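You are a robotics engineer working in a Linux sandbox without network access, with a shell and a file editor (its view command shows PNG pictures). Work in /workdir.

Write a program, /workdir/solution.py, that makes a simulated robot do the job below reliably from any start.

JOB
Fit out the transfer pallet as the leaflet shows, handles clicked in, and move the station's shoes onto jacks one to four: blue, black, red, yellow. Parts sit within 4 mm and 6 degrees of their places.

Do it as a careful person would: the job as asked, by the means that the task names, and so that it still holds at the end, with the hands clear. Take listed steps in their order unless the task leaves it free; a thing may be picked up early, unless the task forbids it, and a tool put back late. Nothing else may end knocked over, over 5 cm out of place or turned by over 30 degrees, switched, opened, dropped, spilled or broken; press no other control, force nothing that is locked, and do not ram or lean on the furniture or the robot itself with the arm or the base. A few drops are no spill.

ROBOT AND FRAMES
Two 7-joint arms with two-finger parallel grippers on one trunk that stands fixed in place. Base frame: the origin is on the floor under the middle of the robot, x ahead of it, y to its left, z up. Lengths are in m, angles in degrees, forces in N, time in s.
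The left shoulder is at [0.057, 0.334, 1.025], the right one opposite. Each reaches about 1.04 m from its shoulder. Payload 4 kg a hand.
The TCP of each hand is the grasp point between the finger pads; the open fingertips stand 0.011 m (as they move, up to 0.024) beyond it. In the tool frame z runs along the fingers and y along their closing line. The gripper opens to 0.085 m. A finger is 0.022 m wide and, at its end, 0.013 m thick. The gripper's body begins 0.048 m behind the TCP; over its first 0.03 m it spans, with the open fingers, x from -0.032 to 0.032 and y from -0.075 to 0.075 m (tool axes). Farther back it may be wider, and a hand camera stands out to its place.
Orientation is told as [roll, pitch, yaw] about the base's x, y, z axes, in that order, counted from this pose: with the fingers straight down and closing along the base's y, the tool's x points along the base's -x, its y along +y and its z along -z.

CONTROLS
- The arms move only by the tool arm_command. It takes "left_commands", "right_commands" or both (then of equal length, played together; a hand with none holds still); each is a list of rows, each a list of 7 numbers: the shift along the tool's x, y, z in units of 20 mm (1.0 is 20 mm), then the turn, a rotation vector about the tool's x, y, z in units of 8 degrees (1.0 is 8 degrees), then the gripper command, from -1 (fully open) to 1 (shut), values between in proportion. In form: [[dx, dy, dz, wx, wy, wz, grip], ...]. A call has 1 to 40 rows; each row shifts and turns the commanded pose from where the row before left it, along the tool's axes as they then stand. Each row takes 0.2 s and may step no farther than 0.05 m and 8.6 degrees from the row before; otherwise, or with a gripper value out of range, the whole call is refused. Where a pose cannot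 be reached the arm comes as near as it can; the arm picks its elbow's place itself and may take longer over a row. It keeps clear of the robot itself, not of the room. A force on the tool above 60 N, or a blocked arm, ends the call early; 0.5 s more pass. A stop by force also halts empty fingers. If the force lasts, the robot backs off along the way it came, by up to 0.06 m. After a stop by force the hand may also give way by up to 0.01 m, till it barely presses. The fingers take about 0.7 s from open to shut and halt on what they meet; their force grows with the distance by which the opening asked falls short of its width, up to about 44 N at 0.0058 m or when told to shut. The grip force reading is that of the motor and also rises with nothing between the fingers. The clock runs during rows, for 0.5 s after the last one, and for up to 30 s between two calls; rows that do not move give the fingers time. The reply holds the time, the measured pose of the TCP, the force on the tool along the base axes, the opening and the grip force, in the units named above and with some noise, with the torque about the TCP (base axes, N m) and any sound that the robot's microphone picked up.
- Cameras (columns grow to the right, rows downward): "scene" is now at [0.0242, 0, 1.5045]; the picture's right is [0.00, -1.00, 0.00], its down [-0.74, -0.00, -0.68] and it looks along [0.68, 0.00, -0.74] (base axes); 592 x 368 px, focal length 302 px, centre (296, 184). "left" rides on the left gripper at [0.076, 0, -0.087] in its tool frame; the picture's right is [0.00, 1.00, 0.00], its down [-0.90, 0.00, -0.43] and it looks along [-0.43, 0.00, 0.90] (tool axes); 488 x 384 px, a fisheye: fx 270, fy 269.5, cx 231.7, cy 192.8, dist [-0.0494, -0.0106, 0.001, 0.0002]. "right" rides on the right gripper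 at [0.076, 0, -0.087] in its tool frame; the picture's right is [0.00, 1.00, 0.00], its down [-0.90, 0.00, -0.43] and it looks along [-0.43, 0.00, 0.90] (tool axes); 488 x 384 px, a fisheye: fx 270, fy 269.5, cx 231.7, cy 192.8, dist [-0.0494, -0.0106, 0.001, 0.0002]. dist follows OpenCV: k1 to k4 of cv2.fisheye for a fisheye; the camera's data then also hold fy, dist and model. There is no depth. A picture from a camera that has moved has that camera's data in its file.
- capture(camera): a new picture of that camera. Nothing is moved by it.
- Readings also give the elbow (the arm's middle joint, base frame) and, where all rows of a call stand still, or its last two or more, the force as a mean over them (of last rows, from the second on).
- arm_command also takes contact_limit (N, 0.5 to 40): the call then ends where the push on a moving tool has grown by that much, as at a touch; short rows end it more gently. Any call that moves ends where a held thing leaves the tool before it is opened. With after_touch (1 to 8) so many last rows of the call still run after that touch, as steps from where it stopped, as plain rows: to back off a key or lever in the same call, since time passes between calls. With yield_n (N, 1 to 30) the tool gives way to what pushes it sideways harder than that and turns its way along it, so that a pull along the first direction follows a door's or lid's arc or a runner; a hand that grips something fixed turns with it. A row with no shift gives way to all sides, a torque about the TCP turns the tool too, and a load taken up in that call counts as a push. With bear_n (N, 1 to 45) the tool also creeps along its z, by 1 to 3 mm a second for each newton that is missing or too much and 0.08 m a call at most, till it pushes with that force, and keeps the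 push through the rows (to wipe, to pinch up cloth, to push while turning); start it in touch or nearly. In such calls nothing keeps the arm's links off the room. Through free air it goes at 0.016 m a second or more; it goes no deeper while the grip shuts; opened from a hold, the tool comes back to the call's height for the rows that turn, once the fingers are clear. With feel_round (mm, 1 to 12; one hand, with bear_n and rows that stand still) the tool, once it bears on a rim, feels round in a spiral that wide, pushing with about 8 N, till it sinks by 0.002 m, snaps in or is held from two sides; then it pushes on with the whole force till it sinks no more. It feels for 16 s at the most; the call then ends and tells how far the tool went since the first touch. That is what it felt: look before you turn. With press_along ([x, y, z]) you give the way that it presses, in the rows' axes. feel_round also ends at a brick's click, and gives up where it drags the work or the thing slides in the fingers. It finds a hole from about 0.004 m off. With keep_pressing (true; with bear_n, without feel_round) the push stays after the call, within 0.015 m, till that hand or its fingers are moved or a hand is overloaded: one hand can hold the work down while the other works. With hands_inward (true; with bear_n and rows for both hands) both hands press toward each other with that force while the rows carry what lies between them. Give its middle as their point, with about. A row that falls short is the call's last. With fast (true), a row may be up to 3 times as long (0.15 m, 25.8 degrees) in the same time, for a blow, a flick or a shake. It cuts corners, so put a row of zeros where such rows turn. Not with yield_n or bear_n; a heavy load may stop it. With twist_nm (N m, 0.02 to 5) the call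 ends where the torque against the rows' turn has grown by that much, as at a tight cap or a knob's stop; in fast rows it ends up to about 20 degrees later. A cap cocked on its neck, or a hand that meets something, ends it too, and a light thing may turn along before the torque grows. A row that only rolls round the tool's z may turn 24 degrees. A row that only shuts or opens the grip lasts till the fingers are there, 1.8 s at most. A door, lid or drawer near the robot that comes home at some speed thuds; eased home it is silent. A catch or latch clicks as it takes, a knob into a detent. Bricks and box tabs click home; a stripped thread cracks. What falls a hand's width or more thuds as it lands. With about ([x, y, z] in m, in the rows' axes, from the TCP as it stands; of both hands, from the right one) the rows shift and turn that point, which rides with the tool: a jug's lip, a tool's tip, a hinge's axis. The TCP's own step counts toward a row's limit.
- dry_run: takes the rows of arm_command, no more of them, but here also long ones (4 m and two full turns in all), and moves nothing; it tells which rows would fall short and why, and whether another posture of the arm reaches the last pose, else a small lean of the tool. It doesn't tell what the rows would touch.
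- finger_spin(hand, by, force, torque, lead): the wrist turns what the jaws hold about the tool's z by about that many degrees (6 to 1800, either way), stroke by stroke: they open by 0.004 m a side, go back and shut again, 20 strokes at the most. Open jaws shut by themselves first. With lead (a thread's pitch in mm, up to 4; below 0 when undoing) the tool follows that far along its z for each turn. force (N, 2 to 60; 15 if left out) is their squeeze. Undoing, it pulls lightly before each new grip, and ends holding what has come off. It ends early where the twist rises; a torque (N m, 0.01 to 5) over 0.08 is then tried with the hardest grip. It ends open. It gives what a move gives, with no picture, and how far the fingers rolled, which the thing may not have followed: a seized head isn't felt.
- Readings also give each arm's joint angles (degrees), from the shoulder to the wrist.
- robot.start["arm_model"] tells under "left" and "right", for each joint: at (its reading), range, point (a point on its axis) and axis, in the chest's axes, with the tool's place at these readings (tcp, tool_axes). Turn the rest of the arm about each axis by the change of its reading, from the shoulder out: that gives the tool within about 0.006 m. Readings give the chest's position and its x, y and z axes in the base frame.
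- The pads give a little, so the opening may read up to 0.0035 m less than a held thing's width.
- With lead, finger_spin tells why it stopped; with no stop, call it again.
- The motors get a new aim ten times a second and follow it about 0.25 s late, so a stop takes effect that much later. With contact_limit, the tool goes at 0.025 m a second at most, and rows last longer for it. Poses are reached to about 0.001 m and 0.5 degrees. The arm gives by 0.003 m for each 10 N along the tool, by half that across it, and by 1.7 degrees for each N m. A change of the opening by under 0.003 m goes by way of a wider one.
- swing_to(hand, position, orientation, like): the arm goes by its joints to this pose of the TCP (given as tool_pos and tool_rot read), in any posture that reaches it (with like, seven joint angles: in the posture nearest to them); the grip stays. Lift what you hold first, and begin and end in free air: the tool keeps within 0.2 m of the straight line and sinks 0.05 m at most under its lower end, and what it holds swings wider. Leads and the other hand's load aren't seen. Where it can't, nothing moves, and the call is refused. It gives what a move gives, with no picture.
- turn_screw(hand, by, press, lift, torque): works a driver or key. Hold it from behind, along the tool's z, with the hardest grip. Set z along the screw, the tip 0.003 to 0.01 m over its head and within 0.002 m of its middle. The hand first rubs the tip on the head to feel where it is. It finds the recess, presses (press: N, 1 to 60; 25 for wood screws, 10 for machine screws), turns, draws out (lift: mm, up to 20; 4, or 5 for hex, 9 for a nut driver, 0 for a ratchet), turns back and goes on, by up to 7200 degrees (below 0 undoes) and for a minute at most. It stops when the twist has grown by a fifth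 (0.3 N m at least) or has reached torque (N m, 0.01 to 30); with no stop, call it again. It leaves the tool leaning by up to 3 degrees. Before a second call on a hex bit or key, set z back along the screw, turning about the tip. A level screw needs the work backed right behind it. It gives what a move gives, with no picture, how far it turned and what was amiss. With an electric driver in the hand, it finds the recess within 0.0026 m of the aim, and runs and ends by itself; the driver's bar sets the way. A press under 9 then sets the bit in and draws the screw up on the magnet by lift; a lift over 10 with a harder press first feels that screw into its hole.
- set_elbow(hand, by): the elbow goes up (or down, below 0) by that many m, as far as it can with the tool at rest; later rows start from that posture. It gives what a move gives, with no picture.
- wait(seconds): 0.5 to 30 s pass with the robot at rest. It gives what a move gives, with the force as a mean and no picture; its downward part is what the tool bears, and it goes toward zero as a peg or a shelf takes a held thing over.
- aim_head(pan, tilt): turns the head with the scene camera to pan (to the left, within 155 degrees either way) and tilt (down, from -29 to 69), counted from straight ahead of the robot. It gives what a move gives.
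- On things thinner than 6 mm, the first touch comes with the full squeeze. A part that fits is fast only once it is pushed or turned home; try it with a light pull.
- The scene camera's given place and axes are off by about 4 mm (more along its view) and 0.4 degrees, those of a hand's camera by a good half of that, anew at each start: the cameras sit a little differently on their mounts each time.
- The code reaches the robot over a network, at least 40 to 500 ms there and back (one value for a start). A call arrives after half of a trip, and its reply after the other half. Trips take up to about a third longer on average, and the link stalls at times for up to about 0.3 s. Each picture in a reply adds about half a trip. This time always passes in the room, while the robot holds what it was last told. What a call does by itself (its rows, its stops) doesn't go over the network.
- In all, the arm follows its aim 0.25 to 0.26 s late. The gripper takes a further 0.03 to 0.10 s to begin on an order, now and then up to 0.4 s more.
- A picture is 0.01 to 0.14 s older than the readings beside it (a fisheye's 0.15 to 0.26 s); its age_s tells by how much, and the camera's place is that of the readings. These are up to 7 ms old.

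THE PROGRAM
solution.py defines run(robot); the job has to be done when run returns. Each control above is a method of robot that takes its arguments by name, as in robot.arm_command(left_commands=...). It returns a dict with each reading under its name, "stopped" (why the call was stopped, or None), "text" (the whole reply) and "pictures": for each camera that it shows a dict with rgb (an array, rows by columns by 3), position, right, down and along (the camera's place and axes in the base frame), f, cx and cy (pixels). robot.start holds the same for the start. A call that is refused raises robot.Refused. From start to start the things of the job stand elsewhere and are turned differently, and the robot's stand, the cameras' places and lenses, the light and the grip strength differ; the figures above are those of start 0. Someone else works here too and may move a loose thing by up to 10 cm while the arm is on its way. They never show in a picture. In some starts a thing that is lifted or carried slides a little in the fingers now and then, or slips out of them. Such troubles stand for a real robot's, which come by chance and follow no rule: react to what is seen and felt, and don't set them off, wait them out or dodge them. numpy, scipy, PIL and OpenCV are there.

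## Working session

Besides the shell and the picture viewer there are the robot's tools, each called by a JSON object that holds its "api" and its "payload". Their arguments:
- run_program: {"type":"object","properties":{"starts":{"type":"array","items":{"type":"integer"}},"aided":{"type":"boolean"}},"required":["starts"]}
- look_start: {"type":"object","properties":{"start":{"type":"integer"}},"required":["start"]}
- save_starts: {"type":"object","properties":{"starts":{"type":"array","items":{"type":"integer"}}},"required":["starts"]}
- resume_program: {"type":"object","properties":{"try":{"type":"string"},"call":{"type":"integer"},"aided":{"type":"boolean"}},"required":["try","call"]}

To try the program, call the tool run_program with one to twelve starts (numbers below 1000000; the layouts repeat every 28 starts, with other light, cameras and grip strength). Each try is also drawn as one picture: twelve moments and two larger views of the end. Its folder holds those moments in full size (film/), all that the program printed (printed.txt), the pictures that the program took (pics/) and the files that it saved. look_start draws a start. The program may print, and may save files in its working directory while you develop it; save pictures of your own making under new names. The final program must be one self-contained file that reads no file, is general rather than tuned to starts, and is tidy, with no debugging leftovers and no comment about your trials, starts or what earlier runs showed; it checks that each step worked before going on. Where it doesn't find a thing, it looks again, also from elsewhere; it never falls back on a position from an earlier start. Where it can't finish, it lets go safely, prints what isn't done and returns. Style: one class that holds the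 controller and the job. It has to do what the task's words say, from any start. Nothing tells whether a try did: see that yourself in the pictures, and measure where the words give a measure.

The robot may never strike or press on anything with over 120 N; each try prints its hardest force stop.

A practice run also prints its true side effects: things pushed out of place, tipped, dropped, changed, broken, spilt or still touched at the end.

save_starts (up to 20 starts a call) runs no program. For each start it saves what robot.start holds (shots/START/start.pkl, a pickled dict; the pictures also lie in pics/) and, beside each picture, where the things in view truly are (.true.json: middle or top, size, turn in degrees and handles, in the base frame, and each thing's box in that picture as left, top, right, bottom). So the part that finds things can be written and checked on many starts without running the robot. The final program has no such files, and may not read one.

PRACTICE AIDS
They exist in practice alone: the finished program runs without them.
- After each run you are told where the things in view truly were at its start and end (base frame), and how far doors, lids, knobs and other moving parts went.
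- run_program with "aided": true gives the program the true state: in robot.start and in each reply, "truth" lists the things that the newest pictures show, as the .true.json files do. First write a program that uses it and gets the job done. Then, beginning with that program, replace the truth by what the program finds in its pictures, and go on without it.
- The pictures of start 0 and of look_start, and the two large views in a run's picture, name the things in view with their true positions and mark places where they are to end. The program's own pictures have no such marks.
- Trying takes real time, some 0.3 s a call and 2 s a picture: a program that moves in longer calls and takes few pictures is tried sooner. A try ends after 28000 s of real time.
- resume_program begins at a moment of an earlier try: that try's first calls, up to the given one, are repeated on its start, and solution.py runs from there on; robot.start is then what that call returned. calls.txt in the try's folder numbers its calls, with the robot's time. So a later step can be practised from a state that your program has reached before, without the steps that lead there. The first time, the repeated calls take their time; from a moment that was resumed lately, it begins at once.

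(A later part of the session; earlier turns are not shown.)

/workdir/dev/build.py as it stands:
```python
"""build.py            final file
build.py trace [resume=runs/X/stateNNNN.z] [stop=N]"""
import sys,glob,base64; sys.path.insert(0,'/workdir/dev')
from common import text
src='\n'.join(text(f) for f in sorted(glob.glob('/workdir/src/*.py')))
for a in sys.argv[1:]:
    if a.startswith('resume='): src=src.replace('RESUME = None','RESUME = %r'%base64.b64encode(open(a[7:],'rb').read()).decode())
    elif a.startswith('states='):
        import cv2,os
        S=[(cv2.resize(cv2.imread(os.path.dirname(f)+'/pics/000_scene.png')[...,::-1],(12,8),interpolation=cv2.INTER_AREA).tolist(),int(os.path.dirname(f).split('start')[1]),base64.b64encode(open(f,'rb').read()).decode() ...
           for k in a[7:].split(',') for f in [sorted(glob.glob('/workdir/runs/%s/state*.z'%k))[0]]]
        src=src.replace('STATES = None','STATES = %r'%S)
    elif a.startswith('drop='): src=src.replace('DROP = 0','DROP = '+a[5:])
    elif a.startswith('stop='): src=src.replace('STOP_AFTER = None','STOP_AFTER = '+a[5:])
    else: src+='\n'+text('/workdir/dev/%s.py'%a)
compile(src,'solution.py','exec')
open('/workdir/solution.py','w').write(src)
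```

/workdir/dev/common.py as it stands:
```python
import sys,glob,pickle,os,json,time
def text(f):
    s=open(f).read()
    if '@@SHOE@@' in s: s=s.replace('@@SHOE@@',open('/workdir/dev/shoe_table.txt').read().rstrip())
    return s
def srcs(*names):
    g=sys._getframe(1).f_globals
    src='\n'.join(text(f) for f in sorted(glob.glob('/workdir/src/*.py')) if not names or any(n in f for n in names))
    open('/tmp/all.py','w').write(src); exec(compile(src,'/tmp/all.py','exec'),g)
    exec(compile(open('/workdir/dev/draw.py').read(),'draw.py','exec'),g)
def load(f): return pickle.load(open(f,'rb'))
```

```bash
cd /workdir && sed -n 1,330p src/55_job.py
```

```text
    # ------------------------------------------------------------ moving

    def measured(self, hand):
        return pose(self.reply[hand + '_tool_pos'], turn('xyz', *self.reply[hand + '_tool_rot']) @ FINGERS_DOWN)

    def width(self, hand):
        return self.reply[hand + '_gripper_width']

    def force(self, hand):
        return np.array(self.reply[hand + '_wrist_force'])

    def load(self, hand):
        return next((part for part in self.parts if part.hand == hand), None)

    def set_aim(self, hand, tool):
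        self.aim[hand] = tool
        if part := self.load(hand):
            part.frame = tool @ part.hold

    def take(self, reply):
        self.reply = reply
        self.listen(reply)

    def listen(self, reply):
        """A snap or a pop comes from the handle that is nearest to a hand."""
        snap, pop = reply['text'].rfind('snap'), reply['text'].rfind('pop')
        handles = [part for part in self.parts if part.kind == 'handle' and part.frame is not None]
        if snap != pop and handles:
            handle = min(handles, key=lambda part: min(apart(part.frame, tool)[0] for tool in self.aim.values()))
            handle.clicked, handle.presses = snap > pop, 0

    def pause(self):
        self.take(self.robot.wait(seconds=0.5))

    def send(self, hand, poses, **limits):
        """Takes a hand through poses that lie a row apart; False if it was stopped on the way."""
        for first in range(0, len(poses), 40):
            chunk = poses[first:first + 40]
            steps = inverse(np.r_[self.aim[hand][None], chunk[:-1]]) @ chunk
            rows = np.c_[steps[:, :3, 3] / 0.02, np.degrees(spin_of(steps[:, :3, :3])) / 8,
                         np.full(len(chunk), 1 - 2 * self.opening[hand] / WIDEST)]
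            self.take(self.robot.arm_command(**{hand + '_commands': rows.tolist()}, **limits))
            astray = self.reply['stopped'] or 'out of reach' in self.reply['text']
            self.set_aim(hand, self.measured(hand) if astray else chunk[-1])
            self.feel_load(hand)
            if astray:
                return False
        return True

    def feel_load(self, hand):
        part = self.load(hand)
        if part and self.width(hand) < 0.35 * part.width:
            part.slips += 1
            part.shunned.append((hand, part.grip, 1.5 * (part.last[2, 2] < 0.9999)))
            self.lose(part)
            raise RuntimeError(f'the {part.name} has left the {hand} hand')

    def glide(self, hand, goal, stride=0.02, **limits):
        return self.send(hand, sweep(self.aim[hand], goal, stride=stride), **limits)

    def set_opening(self, hand, opening):
        if opening != self.opening[hand]:
            self.opening[hand] = opening
            self.send(hand, np.array([self.aim[hand]] * 2))

    def relief(self, hand):
        """How high a hand and its load have to pass over each cell of the plan."""
        heights = np.zeros(PLAN.shape[:2], np.float32)
        if self.inland is not None:
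            other = OTHER[hand]
            points = np.r_[self.obstacles(self.load(hand)), carry(self.aim[other], hand_shape(85).skin)]
            blind = not self.load(hand) or any(part.frame is None for part in self.parts)
            heights[self.inland > -0.03] = self.bench + (0.11 if blind else 0.005)
            np.maximum.at(heights, plan_cells(points), points[:, 2])
        return cv2.dilate(heights, cv2.getStructuringElement(cv2.MORPH_ELLIPSE, (9, 9))) + 0.022

    def body(self, hand):
        """Points on a hand and on what it holds, in the tool frame."""
        part, skin = self.load(hand), hand_shape(round(self.width(hand) / MM)).skin
        return np.r_[skin, carry(part.hold, part.shape.probes)] if part else skin

    def headroom(self, hand, tools):
        """By how much each tool pose has to be raised to pass over all that is under the hand and its load."""
        points = carry(tools, self.body(hand))
        return (self.relief(hand)[plan_cells(points)] - points[..., 2]).max(axis=-1).clip(0)

    def travel(self, hand, goal):
        """Up, over all that stands between, and down to a pose."""
        for attempt in range(3):
            if alike(self.aim[hand], goal, 0.004, 2):
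                return
            joints = self.reply[hand + '_joint angles']
            if attempt or joints[1] < 0 or abs(joints[2]) > 75 and not self.load(hand):
                self.unwind(hand)
            twist, stride = SIDE[hand] * self.reply[hand + '_joint angles'][6], 0.025 if self.load(hand) else 0.035
            path = np.r_[self.aim[hand][None], course(hand, self.aim[hand], goal, twist, stride)]
            needed = maximum_filter(path[:, 2, 3] + self.headroom(hand, path), 3, mode='nearest')
            path[:, 2, 3] = np.minimum(np.maximum.accumulate(needed), np.maximum.accumulate(needed[::-1])[::-1])
            self.send(hand, through(self.aim[hand], *(within_reach(hand, tool) for tool in path), goal, stride=stride))
        if not alike(self.aim[hand], goal, 0.008, 4):
            raise RuntimeError(f'the {hand} hand did not get where it was sent')

    def unwind(self, hand):
        """Lifts a hand clear and brings its arm back to the posture with the elbow up."""
        self.glide(hand, within_reach(hand, shifted(self.aim[hand], UP * self.headroom(hand, shifted(self.aim[hand], -UP * 0.06)))))
        tool = self.aim[hand]
        _, roll, bend, twist = posture(hand, tool)
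        like = [-SIDE[hand] * bearing(hand, backed(tool, WRIST)[:3, 3]), 35, 0, 80, SIDE[hand] * roll, bend, SIDE[hand] * twist]
        try:
            self.take(self.robot.swing_to(hand=hand, position=tool[:3, 3].tolist(), like=np.array(like).tolist(),
                                          orientation=Rotation.from_matrix(tool[:3, :3] @ FINGERS_DOWN).as_euler('xyz', degrees=True).tolist()))
        except self.robot.Refused:
            self.take(self.robot.set_elbow(hand=hand, by=0.3))
        self.set_aim(hand, self.measured(hand))
        self.feel_load(hand)

    def call_on(self, hand):
        """Gets the other arm out of this one's way."""
        self.travel(OTHER[hand], home(OTHER[hand]))

    def back_off(self, hand, distance=APPROACH):
        self.glide(hand, backed(self.aim[hand], distance), stride=0.01)

    def relax(self, hand, idle):
        """Gives way to what pushes a hand sideways."""
        for _ in range(2):
            self.pause()
            push = (self.force(hand) - idle) * (1, 1, 0)
            if np.linalg.norm(push) < 2.5:
                break
            self.glide(hand, shifted(self.aim[hand], np.clip(0.25 * MM * push, -0.003, 0.003)))

    # ------------------------------------------------------------ seeing

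    def look(self, camera):
        self.pause()
        reply = self.robot.capture(camera=camera)
        self.listen(reply)
        picture = reply['pictures'][camera]
        self.pictures += 1
        view = develop(picture, self.gains[camera])
        self.gains[camera], view.camera = view.gain, camera
        frame = pose(picture['position'], Rotation.from_matrix(np.c_[picture['right'], picture['down'], picture['along']]).as_matrix())
        if camera in HANDS:
            tool = frame @ inverse(CAMERA)
            self.set_aim(camera, pose((tool + self.measured(camera))[:3, 3] / 2, tool[:3, :3]))
            self.feel_load(camera)
            frame = self.aim[camera] @ CAMERA
        view.frame, view.hands = frame @ self.mounts[camera], []
        for hand, tool in self.aim.items():
            elbow = np.array(self.reply[hand + '_elbow'])
            view.hands += [(hand_shape(round(self.width(hand) / MM)), tool), limb(shoulder(hand), elbow), limb(elbow, backed(tool, WRIST)[:3, 3])]
        return expect(view, self.things())

    def render(self, views, *without):
        return [expect(view, self.things(*without)) for view in views]

    def look_from(self, hand, tools):
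        views = []
        for tool in tools:
            self.travel(hand, tool)
            self.set_opening(hand, WIDEST)
            views.append(self.look(hand))
        return views

    def look_round(self, hand, point, count=3):
        self.call_on(hand)
        return self.look_from(hand, unlike(hand, vantages(hand, point, 0.24, self.bench + 0.15, self.pictures)[:130], count))

    def tour(self):
        """Pictures of all that the arms can reach, from the head and from both hands; each tour takes them a little differently."""
        for hand in HANDS:
            self.travel(hand, home(hand))
        views = [self.look('scene')]
        for hand, sideways in (('left', (0.47, 0.15)), ('right', (-0.5, -0.15))):
            points = [(0.59, sideways[0], 0), (0.78, 0.85 * sideways[0], 0), (0.78, 0.7 * sideways[1], 0), (0.59, sideways[1], 0)]
            points = points + UP * (self.bench + 0.02) + np.random.default_rng(self.pictures).uniform(-0.03, 0.03, (4, 3)) * (0.5, 1, 0)
            self.call_on(hand)
            views += self.look_from(hand, [looking_at(point, pointing(tilt), 0.33) for point, tilt in zip(points, (20, 32, 32, 20))])
        return views

    def survey(self):
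        """Finds the pallet, calibrates the cameras on it, then finds all else."""
        views = self.tour()
        pallet = find_fixture(views, 'pallet', self.bench + PALLET_HEIGHT * MM, 0.55, 0.95)
        if pallet.quality < 0.15:
            raise RuntimeError('the pallet is not in the pictures')
        for hand in HANDS[::-1]:
            views += self.look_round(hand, carry(pallet.frame, (0, 0.07 * SIDE[hand] + 0.07, 0)), 4)
        frame, errors = calibrate(views, shape_of('pallet'), pallet.frame)
        for view in views:
            view.frame = view.frame @ errors[view.camera]
        if fit(views, shape_of('pallet'), frame, leeway(*[0.1] * 6), reaches=(2,))[1] < 0.45:
            raise RuntimeError('what looked like the pallet does not fit its shape')
        self.mounts = {camera: mount @ errors[camera] for camera, mount in self.mounts.items()}
        self.settle_in(views, frame)

    def settle_in(self, views, frame):
        self.fixtures = {'pallet': SimpleNamespace(shape=shape_of('pallet'), frame=frame)}
        x, self.bench = frame[0, 3], frame[2, 3] - PALLET_HEIGHT * MM
        self.inland = bench_map(views, self.bench)
        for kinds in (['shoe'], TELLTALES):
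            for name, (height, nearest, farthest) in FIXTURES.items():
                wide = self.render(views[:9], self.fixtures.get(name))
                found = find_fixture(wide, name, self.bench + height * MM, x + nearest, x + farthest)
                self.fixtures[name] = SimpleNamespace(shape=shape_of(name), frame=found.frame)
            self.locate(views, kinds)
        self.refit(views, 'station', leeway(5, 5, 1, 0.01, 0.01, 2))

    def refit(self, views, name, errors):
        """Fits a fixture anew, and looks for it if it does not show where it was; what stands in the pallet goes with it."""
        fixture = self.fixtures[name]
        seen = judged(views, fixture.shape, *fit(self.render(views, fixture), fixture.shape, fixture.frame, errors, reaches=(6, 4, 3, 2, 2)))
        if seen.agreeing < 0.3 and seen.covered > 0.1:
            x, _, height = fixture.frame[:3, 3]
            seen = find_fixture(self.render([*views, self.look('scene')], fixture), name, height, x - 0.12, x + 0.12)
        if seen.agreeing > 0.35:
            before = fixture.frame
            for part in [self.filler(*place) for place in PLACES if name == 'pallet']:
                if part:
                    part.frame = seen.frame @ inverse(before) @ part.frame
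            fixture.frame = seen.frame
            if not alike(before, seen.frame, 0.015, 5):
                raise RuntimeError(f'the {name} has moved')

    def lose(self, part):
        if part.hand:
            part.last = shifted(part.frame, UP * (self.bench - part.frame[2, 3]))
        elif part.frame is not None:
            part.last = part.frame
        part.frame, part.hand, part.hunch = None, None, part.last

    def review(self, views, *without):
        """Checks the resting parts that show well, shoes first. One that has moved a little is placed anew; one that is gone
        counts as lost, unless a lost shoe may be hiding it."""
        self.render(views)
        for part in self.things(*self.fixtures.values(), *without)[::-1]:
            close = [view for view in views if np.linalg.norm(view.frame[:3, 3] - part.frame[:3, 3]) < 0.42]
            shoes = self.shoes_over(part)
            if not close or part.hand or resemblance(close, part.shape, part.frame)[1] < 0.4 or any(map(self.is_placed, shoes)):
                continue
            stays = judged(close, part.shape, *fit(self.render(close, part), part.shape, part.frame, leeway(*[0.15] * 6), reaches=(3, 2)))
            if stays.match < PLAIN:
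                seen = polish(close, part.shape, [part.frame], self.ground()) if len(close) > 2 else judged(
                    close, part.shape, *fit(close, part.shape, part.frame, leeway(2, 2, 2, 1.5, 1.5, 2), reaches=(5, 3, 2)))
                bar = STILL - 0.15 * bool(shoes)
                if len(close) > 2 and seen.match > max(stays.match + 0.1, 0.55) and not sits(part, seen.frame, 0.003, 4):
                    part.frame = self.grounded(seen.frame)
                elif missing(part, stays, bar) and (len(close) > 2 or missing(part, seen, bar)):
                    if part.kind == 'shoe' or not any(shoe.searches < 2 for shoe in self.lost('shoe')):
                        self.lose(part)
            self.render(close)

    def shoes_over(self, part):
        point = carry(part.frame, part.shape.middle)
        shoes = [other for other in self.parts if other.kind == 'shoe' != part.kind and other.frame is not None and not other.hand]
        return [shoe for shoe in shoes if np.linalg.norm((carry(shoe.frame, shoe.shape.probes) - point)[:, :2], axis=1).min() < 0.015]

    def locate(self, views, kinds=TELLTALES):
        """Finds lost parts in the views: first where they would be expected, then wherever their colours show."""
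        inside, ground = self.inland[::2, ::2] > -0.01, self.ground()
        spots = PLAN[::2, ::2][inside.any(axis=1)][:, inside.any(axis=0)]
        grid = (spots[:, :, None] + UP * (self.bench + np.arange(0.006, 0.15, 0.012))[:, None]).astype(np.float32)
        for kind in kinds:
            shape, tried = shape_of('leather' if kind == 'shoe' else kind), []
            hints = [[part.last] for part in self.lost(kind) if part.last is not None]
            hints += [[self.fixtures['station'].frame @ jack] for jack in JACKS if kind == 'shoe']
            for number in range(5):
                names = [part.name for part in self.lost(kind)]
                if not names:
                    break
                self.render(views)
                paints = [paint for paint in TELLTALES[kind] if number and (paint not in SHOE_ORDER or paint in names)]
                seeds = [(paint, seed) for paint in paints for seed in clusters(views, [paint], grid, shape.radius / 0.06, len(names) + 2 * number - 2)]
                for paint, seed in seeds:
                    if all(paint != old or np.linalg.norm(seed - spot) > 0.02 for old, spot in tried) and (close := nearest_views(views, seed)):
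                        tried.append((paint, seed))
                        hints.append(find_near(close, shape, seed, paint, ground))
                finds = [polish(close, shape, frames, ground) for frames in hints if (close := nearest_views(views, carry(frames[0], shape.middle)))]
                finds = [found.frame for found in sorted(finds, key=merit_of, reverse=True) if found.quality > 0.6 * SURE]
                hints = [[frame] for frame in finds if self.plausible(shape, frame) and not self.adopt(views, kind, shape, frame, SURE + 0.1 * (number < 2))]
            for part, (frame,) in zip(self.lost(kind), hints):
                part.hunch = frame

    def ground(self):
        return ground_map(self.fixtures, self.bench)

    def lost(self, kind):
        return [part for part in self.parts if part.kind == kind and part.frame is None]

    def plausible(self, shape, frame):
        """Whether a thing could rest at a pose: on the bench or on something else, and not inside it."""
        points = carry(frame, shape.skin)
        gaps = cKDTree(self.obstacles()).query(points, distance_upper_bound=0.01)[0]
        lowest = points[:, 2].min() - self.bench
        return (self.inland[plan_cells(carry(frame, shape.middle))] > -0.015 and lowest > -0.006 and buried(shape, frame, self.ground()) < 0.08
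                and min(lowest, gaps.min()) < 0.006 and (gaps < 0.004).mean() < 0.4)

    def adopt(self, views, kind, shape, frame, bar):
        """Gives a find of some quality to the lost part that it looks like; on the leaflet, or where the fingers have shut on
        nothing, it has to be better."""
        lost = self.lost(kind)
        close = self.render(nearest_views(views, carry(frame, shape.middle))) if lost else []
        if not close:
            return False
        found = refine(close, shape, frame, reaches=(3, 2))
        if kind == 'shoe':
            colour = max(SHOE_ORDER, key=lambda name: resemblance(close, shape_of(name), frame, [name])[0] - 0.15 * (name == 'black'))
            lost = [part for part in lost if part.name == colour]
        on_leaflet = cKDTree(carry(self.fixtures['leaflet'].frame, shape_of('leaflet').skin)).query(carry(frame, shape.probes))[0] < 0.015
        bar += 0.15 * (on_leaflet.mean() > 0.25 or any(kind == own != 'shoe' and apart(frame, old)[0] < 0.03 for own, old in self.phantoms))
        if not lost or found.quality < bar or found.covered < 0.9:
            return False
        part = min(lost, key=lambda part: np.inf if part.last is None else apart(part.last, frame)[0])
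        unmoved = part.last is not None and apart(part.last, frame)[0] < 0.004
        part.clicked, part.alarms = part.clicked and unmoved, (part.alarms + 1) * unmoved
        part.frame, part.searches = self.grounded(found.frame), 0
        return True

    def grounded(self, frame):
        """The pose, at the exact height of the bench, a socket or a jack if it stands upright about that high."""
        floors = np.array([0, RACK_HEIGHT - SOCKET_DEPTH, PALLET_HEIGHT - SOCKET_DEPTH, STATION_HEIGHT + PLATE_TOP - STATION_SINK,
                           PALLET_HEIGHT + PLATE_TOP - SOCKET_DEPTH]) * MM
        on_rack = (np.abs(carry(inverse(self.fixtures['rack'].frame), frame[:3, 3])[:2]) < (0.025, 0.39)).all()
        drops = frame[2, 3] - self.bench - (floors[1:2] if on_rack else np.delete(floors, 1))
        drop = drops[np.abs(drops).argmin()]
        return shifted(frame, -UP * drop) if frame[2, 2] > 0.9999 and abs(drop) < 0.004 else frame

    def search(self, part):
        """Looks for a part where it was last or where something like it has shown and, if that has failed, everywhere."""
```

```bash
cd /workdir && sed -n 331,660p src/55_job.py
```

```text
        part.searches += 1
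        if part.hunch is None or part.searches % 2 == 0:
            views = self.tour()
        else:
            point = carry(part.hunch, part.shape.middle)
            views = self.look_round('left' if point[1] > 0.03 else 'right', point, 4) + [self.look('scene')]
        self.refit(views, 'pallet', leeway(2, 2, 1, 0.01, 0.01, 0.5))
        for _ in range(2):
            self.review(views)
            if any(other.frame is None for other in self.parts):
                self.locate(views)

    def check(self):
        """A last look at the pallet from several sides."""
        views = self.look_round('right', self.on_pallet(pose((0, 0, 0.04)))[:3, 3], 4)
        self.refit(views, 'pallet', leeway(2, 2, 1, 0.01, 0.01, 0.5))
        self.review(views)

    # ------------------------------------------------------------ handling

    def fetch(self, part, plan):
        part.moves += 1
        if plan.cost > 2 * LAST_RESORT or part.slips > 2 and part.frame[2, 2] < 0.93:
            push = self.way_out(part)
            if np.isfinite(push.cost) and (not np.isfinite(plan.cost) or push.frees and part.pushes < 2 + part.moves / 3):
                return self.push(part, push)
        if not np.isfinite(plan.cost):
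            self.lose(part)
            raise RuntimeError(f'no grip gets the {part.name} on its way')
        hand = plan.hand
        self.call_on(hand)
        self.travel(hand, backed(part.frame @ plan.grip.frame, APPROACH))
        self.close_on(hand, part, plan.grip)
        part.last = part.frame
        self.attach(hand, part, plan.grip)
        self.send(hand, through(self.aim[hand], *(within_reach(hand, tool) for tool in self.way_up(part)), stride=0.005))
        part.clicked, part.presses = False, 0
        self.sight_load(part)

    def close_on(self, hand, part, grip):
        """From the start of the way in: looks, goes in, looks again and shuts the fingers on a part."""
        try:
            self.set_opening(hand, grip.opening)
            for arrived in (False, True):
                self.sight_part(hand, part, arrived)
                tool = part.frame @ grip.frame
                if not arrived:
                    self.glide(hand, backed(tool, APPROACH))
                if not self.glide(hand, tool, stride=0.005, contact_limit=6) and not alike(self.aim[hand], tool, 0.004, 4):
                    part.shunned.append((hand, grip.frame, 4))
                    raise RuntimeError(f'the {hand} hand met something on its way to the {part.name}')
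            self.set_opening(hand, 0.0)
            width = self.width(hand)
            if not max(0.004, grip.width - 0.010) < width < grip.width + 0.007:
                part.shunned.append((hand, grip.frame, 4))
                self.set_opening(hand, grip.opening)
                if not part.hand:
                    self.phantoms += [(part.kind, part.frame)] * (width < 0.004)
                    self.lose(part)
                raise RuntimeError(f'the {hand} hand did not shut on the {part.name}')
        except RuntimeError:
            self.back_off(hand)
            raise

    def sight_part(self, hand, part, arrived):
        """Measures a part in a picture from the hand that is to take it, and checks on what stands around it."""
        view = self.look(hand)
        fresh = not arrived and not part.hand
        if fresh:
            known = len(self.things())
            self.review([view], part)
            if len(self.things()) < known:
                raise RuntimeError(f'something near the {part.name} has moved')
        seen = (track if fresh else follow)(self.render([view], part), part.shape, part.frame, *self.doubt(part, fresh))
        if seen.covered > 0.1 and missing(part, seen, STILL if fresh else STILL - 0.17):
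            if not part.hand:
                self.lose(part)
            raise RuntimeError(f'the {part.name} is not where it was')
        middle, before, part.frame = pose(part.shape.middle), part.frame, seen.frame
        if not alike(before @ middle, part.frame @ middle, 0.008, 10):
            raise RuntimeError(f'the {part.name} has shifted')

    def doubt(self, part, fresh):
        """How far a part may be from where it is thought to be: neither higher nor tilted if it stands upright, and a shoe
        that has just been seen on a pin can only turn about that. Returns errors and their axes."""
        sideways, upright = 7 if fresh else 2.5, part.frame[2, 2] > 0.9999 and not part.hand
        if upright and part.kind == 'shoe' and not fresh:
            return leeway(0.1, 0.1, 0.01, 0.01, 0.01, sideways), part.frame
        return leeway(sideways, sideways, *[0.01 if upright else 2] * 3, sideways), None

    def attach(self, hand, part, grip):
        """Measures a part in the shut fingers before it is moved."""
        view, = self.render([self.look(hand)], part)
        seen = follow([view], part.shape, part.frame, *self.doubt(part, False))
        part.hand, part.grip, part.width, part.misses = hand, grip.frame, self.width(hand) + 0.001, 0
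        self.note_hold(part, seen.frame if seen.match > STILL - 0.1 else part.frame, view)

    def note_hold(self, part, frame, view):
        """Keeps how a part lies in the hand, and how it looks from there so that a slide will show."""
        part.frame, part.hold, part.unsure = frame, inverse(self.aim[part.hand]) @ frame, False
        part.seeming = as_seen(view, part.shape, frame)
        part.bar = min(judged([view], part.seeming, *fit([view], part.seeming, frame, leeway(*[0.1] * 6), reaches=(2,))).match - 0.15, 0.55)

    def play(self, part):
        """How a held part may have moved between the pads: mostly down, or about their closing line. Returns errors and their axes."""
        pads = backed(self.aim[part.hand], 0.01 - fingertip(part.width))
        down = np.degrees(np.arctan2(-pads[2, 0], -pads[2, 2]))
        return (leeway(2.5, 1.5, 4, 2, 9, 2) if part.kind == 'shoe' else leeway(2.5, 0.5, 4, 0.5, 5, 0.7)), pads @ pose(rotation=turn('y', down))

    def sight_load(self, part):
        """Follows a small slide of a held part in that hand's picture; after a large one its pose is unsure."""
        view, = self.render([self.look(part.hand)], part)
        seen = follow([view], part.seeming, part.frame, *self.play(part))
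        part.unsure |= seen.match < part.bar or not alike(seen.frame, part.frame, 0.012, 9)
        sagged = part.kind == 'shoe' and abs(spin_of(seen.frame[:3, :3] @ part.frame[:3, :3].T) @ self.aim[part.hand][:3, 1]) > np.radians(1.2)
        if seen.match > part.bar and (sagged or edge_shift(view, part.seeming, part.frame, seen.frame) > 2.5):
            part.frame, part.hold = seen.frame, inverse(self.aim[part.hand]) @ seen.frame
        return view

    def measure_load(self, part):
        """Measures a part that is held between the arms in pictures from both hands; False if it does not show there."""
        other = OTHER[part.hand]
        tools = vantages(other, carry(part.frame, part.shape.middle), 0.17 + 1.2 * part.shape.radius, self.bench + 0.13, self.pictures)
        clear = self.headroom(other, tools) == 0
        views = self.look_from(other, unlike(other, tools[clear & np.isfinite(reaching_over(other, tools))][:80], 2 + part.unsure))
        views = self.render(views + [self.look(part.hand)], part)
        errors, axes = self.play(part)
        errors = np.hypot(errors, leeway(1, 1, 1, 1, 1, 1))
        seen = track(views, part.shape, part.frame, errors, axes)
        if seen.match < PLAIN:
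            seen = max(seen, track(views, part.shape, part.frame, errors * (3, 1.5, 2, 3, 5, 3), axes), key=merit_of)
        self.note_hold(part, seen.frame, views[-1])
        return seen.match > STILL - 0.05

    def inspect(self, part):
        """Shows a held part to the other hand, tipping it as little as may be."""
        hand = part.hand
        tools = self.meeting_spots(part) @ inverse(part.hold)
        tool = tools[(reaching_over(hand, tools) - 10 * ATTITUDES[:, 2] @ part.frame[2, :3]).argmin()]
        self.call_on(hand)
        self.travel(hand, within_reach(hand, shifted(tool, UP * self.headroom(hand, tool))))
        return self.measure_load(part)

    def deliver(self, part):
        part.moves += 0.5
        part.shunned += [(part.hand, part.grip, 1.5)] * bool(part.unsure)
        if part.moves > MOST_MOVES + 1 or part.unsure and not self.inspect(part):
            return self.abandon(part)
        goals, clear_of = part.errand
        plan = self.plan(part, goals if part.moves < MOST_MOVES and part.misses < 2 else [], clear_of=clear_of)
        if not np.isfinite(plan.cost):
            self.abandon(part)
        elif plan.taking:
            self.hand_over(part, plan)
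        else:
            self.set_down(part, plan)

    def hand_over(self, part, plan):
        giver, taker = part.hand, OTHER[part.hand]
        self.call_on(giver)
        given, taken = plan.target @ inverse(part.hold), plan.target @ plan.taking.frame
        points = np.r_[carry(given, self.body(giver)), carry(taken, self.body(taker))]
        shifts = np.array(list(product((-0.06, -0.03, 0, 0.03), (-0.06, -0.03, 0, 0.03, 0.06), [0.0])))
        shifts[:, 2] = (self.relief(giver)[plan_cells(points + shifts[:, None])] - points[:, 2]).max(axis=1).clip(0)
        effort = sum(strain(hand, shifted(tool, shifts)).clip(0, 20) for hand, tool in ((giver, given), (taker, taken), (taker, backed(taken, APPROACH))))
        self.travel(giver, within_reach(giver, shifted(given, shifts[(effort + 15 * np.linalg.norm(shifts, axis=1)).argmin()])))
        before = part.hold
        if not self.measure_load(part):
            return self.abandon(part)
        if not alike(before @ plan.taking.frame, part.hold @ plan.taking.frame, 0.008, 8):
            return
        try:
            self.travel(taker, within_reach(taker, backed(part.frame @ plan.taking.frame, 2 * APPROACH)))
            self.glide(taker, backed(part.frame @ plan.taking.frame, APPROACH), contact_limit=8)
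            self.close_on(taker, part, plan.taking)
        except RuntimeError:
            part.shunned.append((taker, plan.taking.frame, 4))
            raise
        release = part.width + SLACKS[0][0]
        self.attach(taker, part, plan.taking)
        self.set_opening(giver, min(release, WIDEST))
        self.back_off(giver, 2 * APPROACH)
        self.call_on(taker)
        self.sight_load(part)

    def set_down(self, part, plan):
        """Brings a part over its place, lowers it till it sits, and lets go."""
        hand, target = part.hand, plan.target
        hover = UP * (target.depth + 0.018)
        self.call_on(hand)
        self.travel(hand, shifted(target.frame, hover) @ inverse(part.hold))
        for spiral in (5, 8):
            seat = self.line_up(part, target, hover)
            if not alike(inverse(part.hold), plan.grip.frame, 0.006, 4.5):
                return
            if self.insert(part, seat, target, spiral):
                break
            self.glide(hand, shifted(self.aim[hand], UP * (hover[2] - self.height_over(part, seat))), stride=0.005)
        else:
            part.misses, part.unsure = part.misses + 1, True
            part.shunned += [(hand, inverse(part.hold), 4)] * (part.misses > 1)
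            part.moves += 2 * (part.misses > 2)
            raise RuntimeError(f'the {part.name} does not go into its place')
        part.hand, part.frame, part.alarms, part.slips = None, seat, 0, 0
        if target.base == 'pallet':
            self.setbacks = 0
            for other in self.parts:
                other.moves = min(other.moves, MOST_MOVES - 4)
        self.set_opening(hand, plan.release)
        self.back_off(hand)
        self.review([self.look(hand)])

    def line_up(self, part, target, hover):
        """Measures part and place in one picture taken from over the place; returns the part's pose when it sits."""
        hand, seat = part.hand, target.frame
        for _ in range(3):
            view = self.sight_load(part)
            if part.unsure:
                raise RuntimeError(f'the {part.name} has slid in the fingers')
            if target.base:
                self.refit([view], target.base, leeway(1.5, 1.5, 0.5, 0.01, 0.01, 0.2))
                seat = self.fixtures[target.base].frame @ target.local
            goal = shifted(seat, hover) @ inverse(part.hold)
            if alike(self.aim[hand], goal, 0.008, 3):
                break
            self.glide(hand, goal, stride=0.006)
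        return seat

    def height_over(self, part, seat):
        return (self.measured(part.hand) @ part.hold)[2, 3] - seat[2, 3]

    def bear_down(self, hand, poses, force, **how):
        """Takes a hand through poses while it pushes straight down."""
        self.send(hand, poses, bear_n=force, press_along=(-UP @ self.aim[hand][:3, :3]).tolist(), **how)
        self.set_aim(hand, self.measured(hand))

    def insert(self, part, seat, target, spiral):
        """Lowers a part till it touches, feels for the hole if that is the rim, and presses it home; True if it is in."""
        hand, tool = part.hand, seat @ inverse(part.hold)
        snapping = part.kind == 'handle' and target.base

        def on_rim():
            return self.height_over(part, seat) > max(target.depth - 0.006, 0.005)

        def home():
            return part.clicked if snapping else self.height_over(part, seat) < 0.0025

        self.set_aim(hand, self.measured(hand))
        idle = self.force(hand)
        self.send(hand, through(self.aim[hand], shifted(tool, UP * (target.depth + 0.01)), shifted(tool, -UP * 0.008), stride=0.0015), contact_limit=3)
        if target.depth and on_rim():
            touch = self.height_over(part, seat)
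            self.bear_down(hand, self.aim[hand][None], 3, feel_round=spiral)
            if touch > target.depth + 0.002 and touch - self.height_over(part, seat) > 0.75 * target.depth:      # it hangs lower than it seemed
                part.frame = shifted(part.frame, UP * (target.depth - touch))
                part.hold = inverse(self.aim[hand]) @ part.frame
        for force in (6, 10) if target.depth else ():
            if not home() and not on_rim():
                self.relax(hand, idle)
                self.glide(hand, shifted(self.aim[hand], -UP * (self.height_over(part, seat) + (force + 4) * MM)), stride=0.0015, contact_limit=force)
        if part.clicked:
            return True
        if abs(self.height_over(part, seat)) > 0.004:
            self.sight_load(part)
        if part.kind == 'shoe' and target.depth and not on_rim():
            self.relax(hand, idle)
            frame = self.measured(hand) @ part.hold
            self.glide(hand, pose(frame[:3, 3], turn('z', heading(seat) - heading(frame))) @ pose(-frame[:3, 3]) @ self.aim[hand])
        return not target.depth or not part.unsure and self.height_over(part, seat) < (0.005 if part.kind in ('post', 'rest') else 0.008)

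    def abandon(self, part):
        """Lowers a part that has nowhere to go, as it is held, onto a free spot of the bench and lets go."""
        hand, middle = part.hand, carry(part.frame, part.shape.middle)
        spots = PLAN[::5, ::5][self.inland[::5, ::5] > 0.05] + UP * self.bench
        gaps = cKDTree(self.obstacles(part)).query(spots, distance_upper_bound=0.1)[0]
        prices = 4 * ramp(gaps, 0.1, 0.02) + 8 * ramp(self.inland[plan_cells(spots)], 0.16, 0.05) + np.linalg.norm(spots - middle, axis=1)
        height = middle[2] - carry(self.aim[hand], self.body(hand))[:, 2].min()
        tools = pose(spots[:, None] + UP * (height + 0.03), turn('z', range(-90, 91, 30))) @ pose(-middle) @ self.aim[hand]
        prices = (prices[:, None] + strain(hand, tools).clip(0, 20) + strain(hand, shifted(tools, UP * 0.1)).clip(0, 20)).ravel()
        best = np.argsort(prices)[:500]
        tools = tools.reshape(-1, 4, 4)[best]
        tool = tools[(prices[best] + 60 * self.headroom(hand, tools)).argmin()]
        with suppress(RuntimeError):
            self.call_on(hand)
            self.travel(hand, shifted(tool, UP * self.headroom(hand, tool)))
        lowest = carry(self.aim[hand], self.body(hand))[:, 2].min()
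        self.glide(hand, shifted(self.aim[hand], UP * (self.bench - 0.01 - lowest)), stride=0.004, contact_limit=3)
        part.last, part.hand = part.frame, None
        self.lose(part)
        self.set_opening(hand, min(part.width + SLACKS[0][0], WIDEST))
        self.back_off(hand)

    def poke(self, plan, way, force):
        """Brings the shut fingertips to a pose, goes on along a way till they push with a force, and backs off."""
        self.call_on(plan.hand)
        self.travel(plan.hand, backed(plan.tool, APPROACH))
        self.set_opening(plan.hand, 0.0)
        if self.glide(plan.hand, plan.tool, stride=0.005, contact_limit=5):
            self.glide(plan.hand, shifted(plan.tool, way), stride=0.004, contact_limit=force)
            self.glide(plan.hand, shifted(self.aim[plan.hand], -0.006 * unit(way)))
        self.back_off(plan.hand)

    def press(self, part):
        """Presses a handle that stands in its holes till it clicks."""
        part.presses += 1
        points = carry(part.frame, [(x, 0, part.shape.vertices[:, 2].max() + 0.012) for x in (0, -0.015, 0.015)])
        plan = self.poking(part, points, (0, 1, 1), np.zeros(3))
        if np.isfinite(plan.cost):
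            self.poke(plan, -UP * 0.035, 10 + 10 * part.presses)

    def push(self, part, plan):
        """Pushes a part along the bench, then looks where it has got to."""
        part.pushes, part.slips = part.pushes + 1, min(part.slips, 1)
        self.poke(plan, plan.way, 8)
        part.frame = shifted(part.frame, 0.7 * plan.way)
        self.lose(part)


def run(robot):
    Job(robot).run()
```

```bash
cd /workdir && python3 dev/build.py trace stop=1200 && wc solution.py && df -h /workdir | tail -1 && du -sh runs && cat dev/ov.sh dev/sh.sh && free -m
```

```text
  2380  15802 132440 solution.py
/dev/vda        252G  2.4G   79G   3% /
861M	runs
#!/bin/bash
# ov.sh run [from to] : overview
awk -v a=${2:-0} -v b=${3:-99999} '{ if (match($0,/#[0-9]+/)) n=substr($0,RSTART+1,RLENGTH-1)+0; if (n>=a && n<=b) print }' /workdir/runs/$1/log.txt | grep -E "fetch|INJECT|FLOOR|SETBACK|search ->|abandon|push|lose |hand_over|set_down|press|VERDICT|END|Error" | sed 's/^ *//; s/ t[0-9]* / /; s/ z \[[^]]*\] y \[[^]]*\]//; s/\[0 0 0\]//; s/ str / s/; s/ cost / c/' | cut -c1-${4:-120}
#!/bin/bash
# sh.sh run from to : log lines between two call numbers
awk -v a=$2 -v b=$3 '{ if (match($0,/#[0-9]+/)) n=substr($0,RSTART+1,RLENGTH-1)+0; else if (match($0,/pic [0-9]+/)) n=substr($0,RSTART+4,RLENGTH-4)+0; if (n>=a && n<=b) print }' /workdir/runs/$1/log.txt | grep -v "refit" | sed 's/^ *//; s/hold vs grip //; s/arm_command ! //' | cut -c1-${4:-150}
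               total        used        free      shared  buff/cache   available
Mem:            3987         353        3496          13         366        3633
Swap:              0           0           0
```

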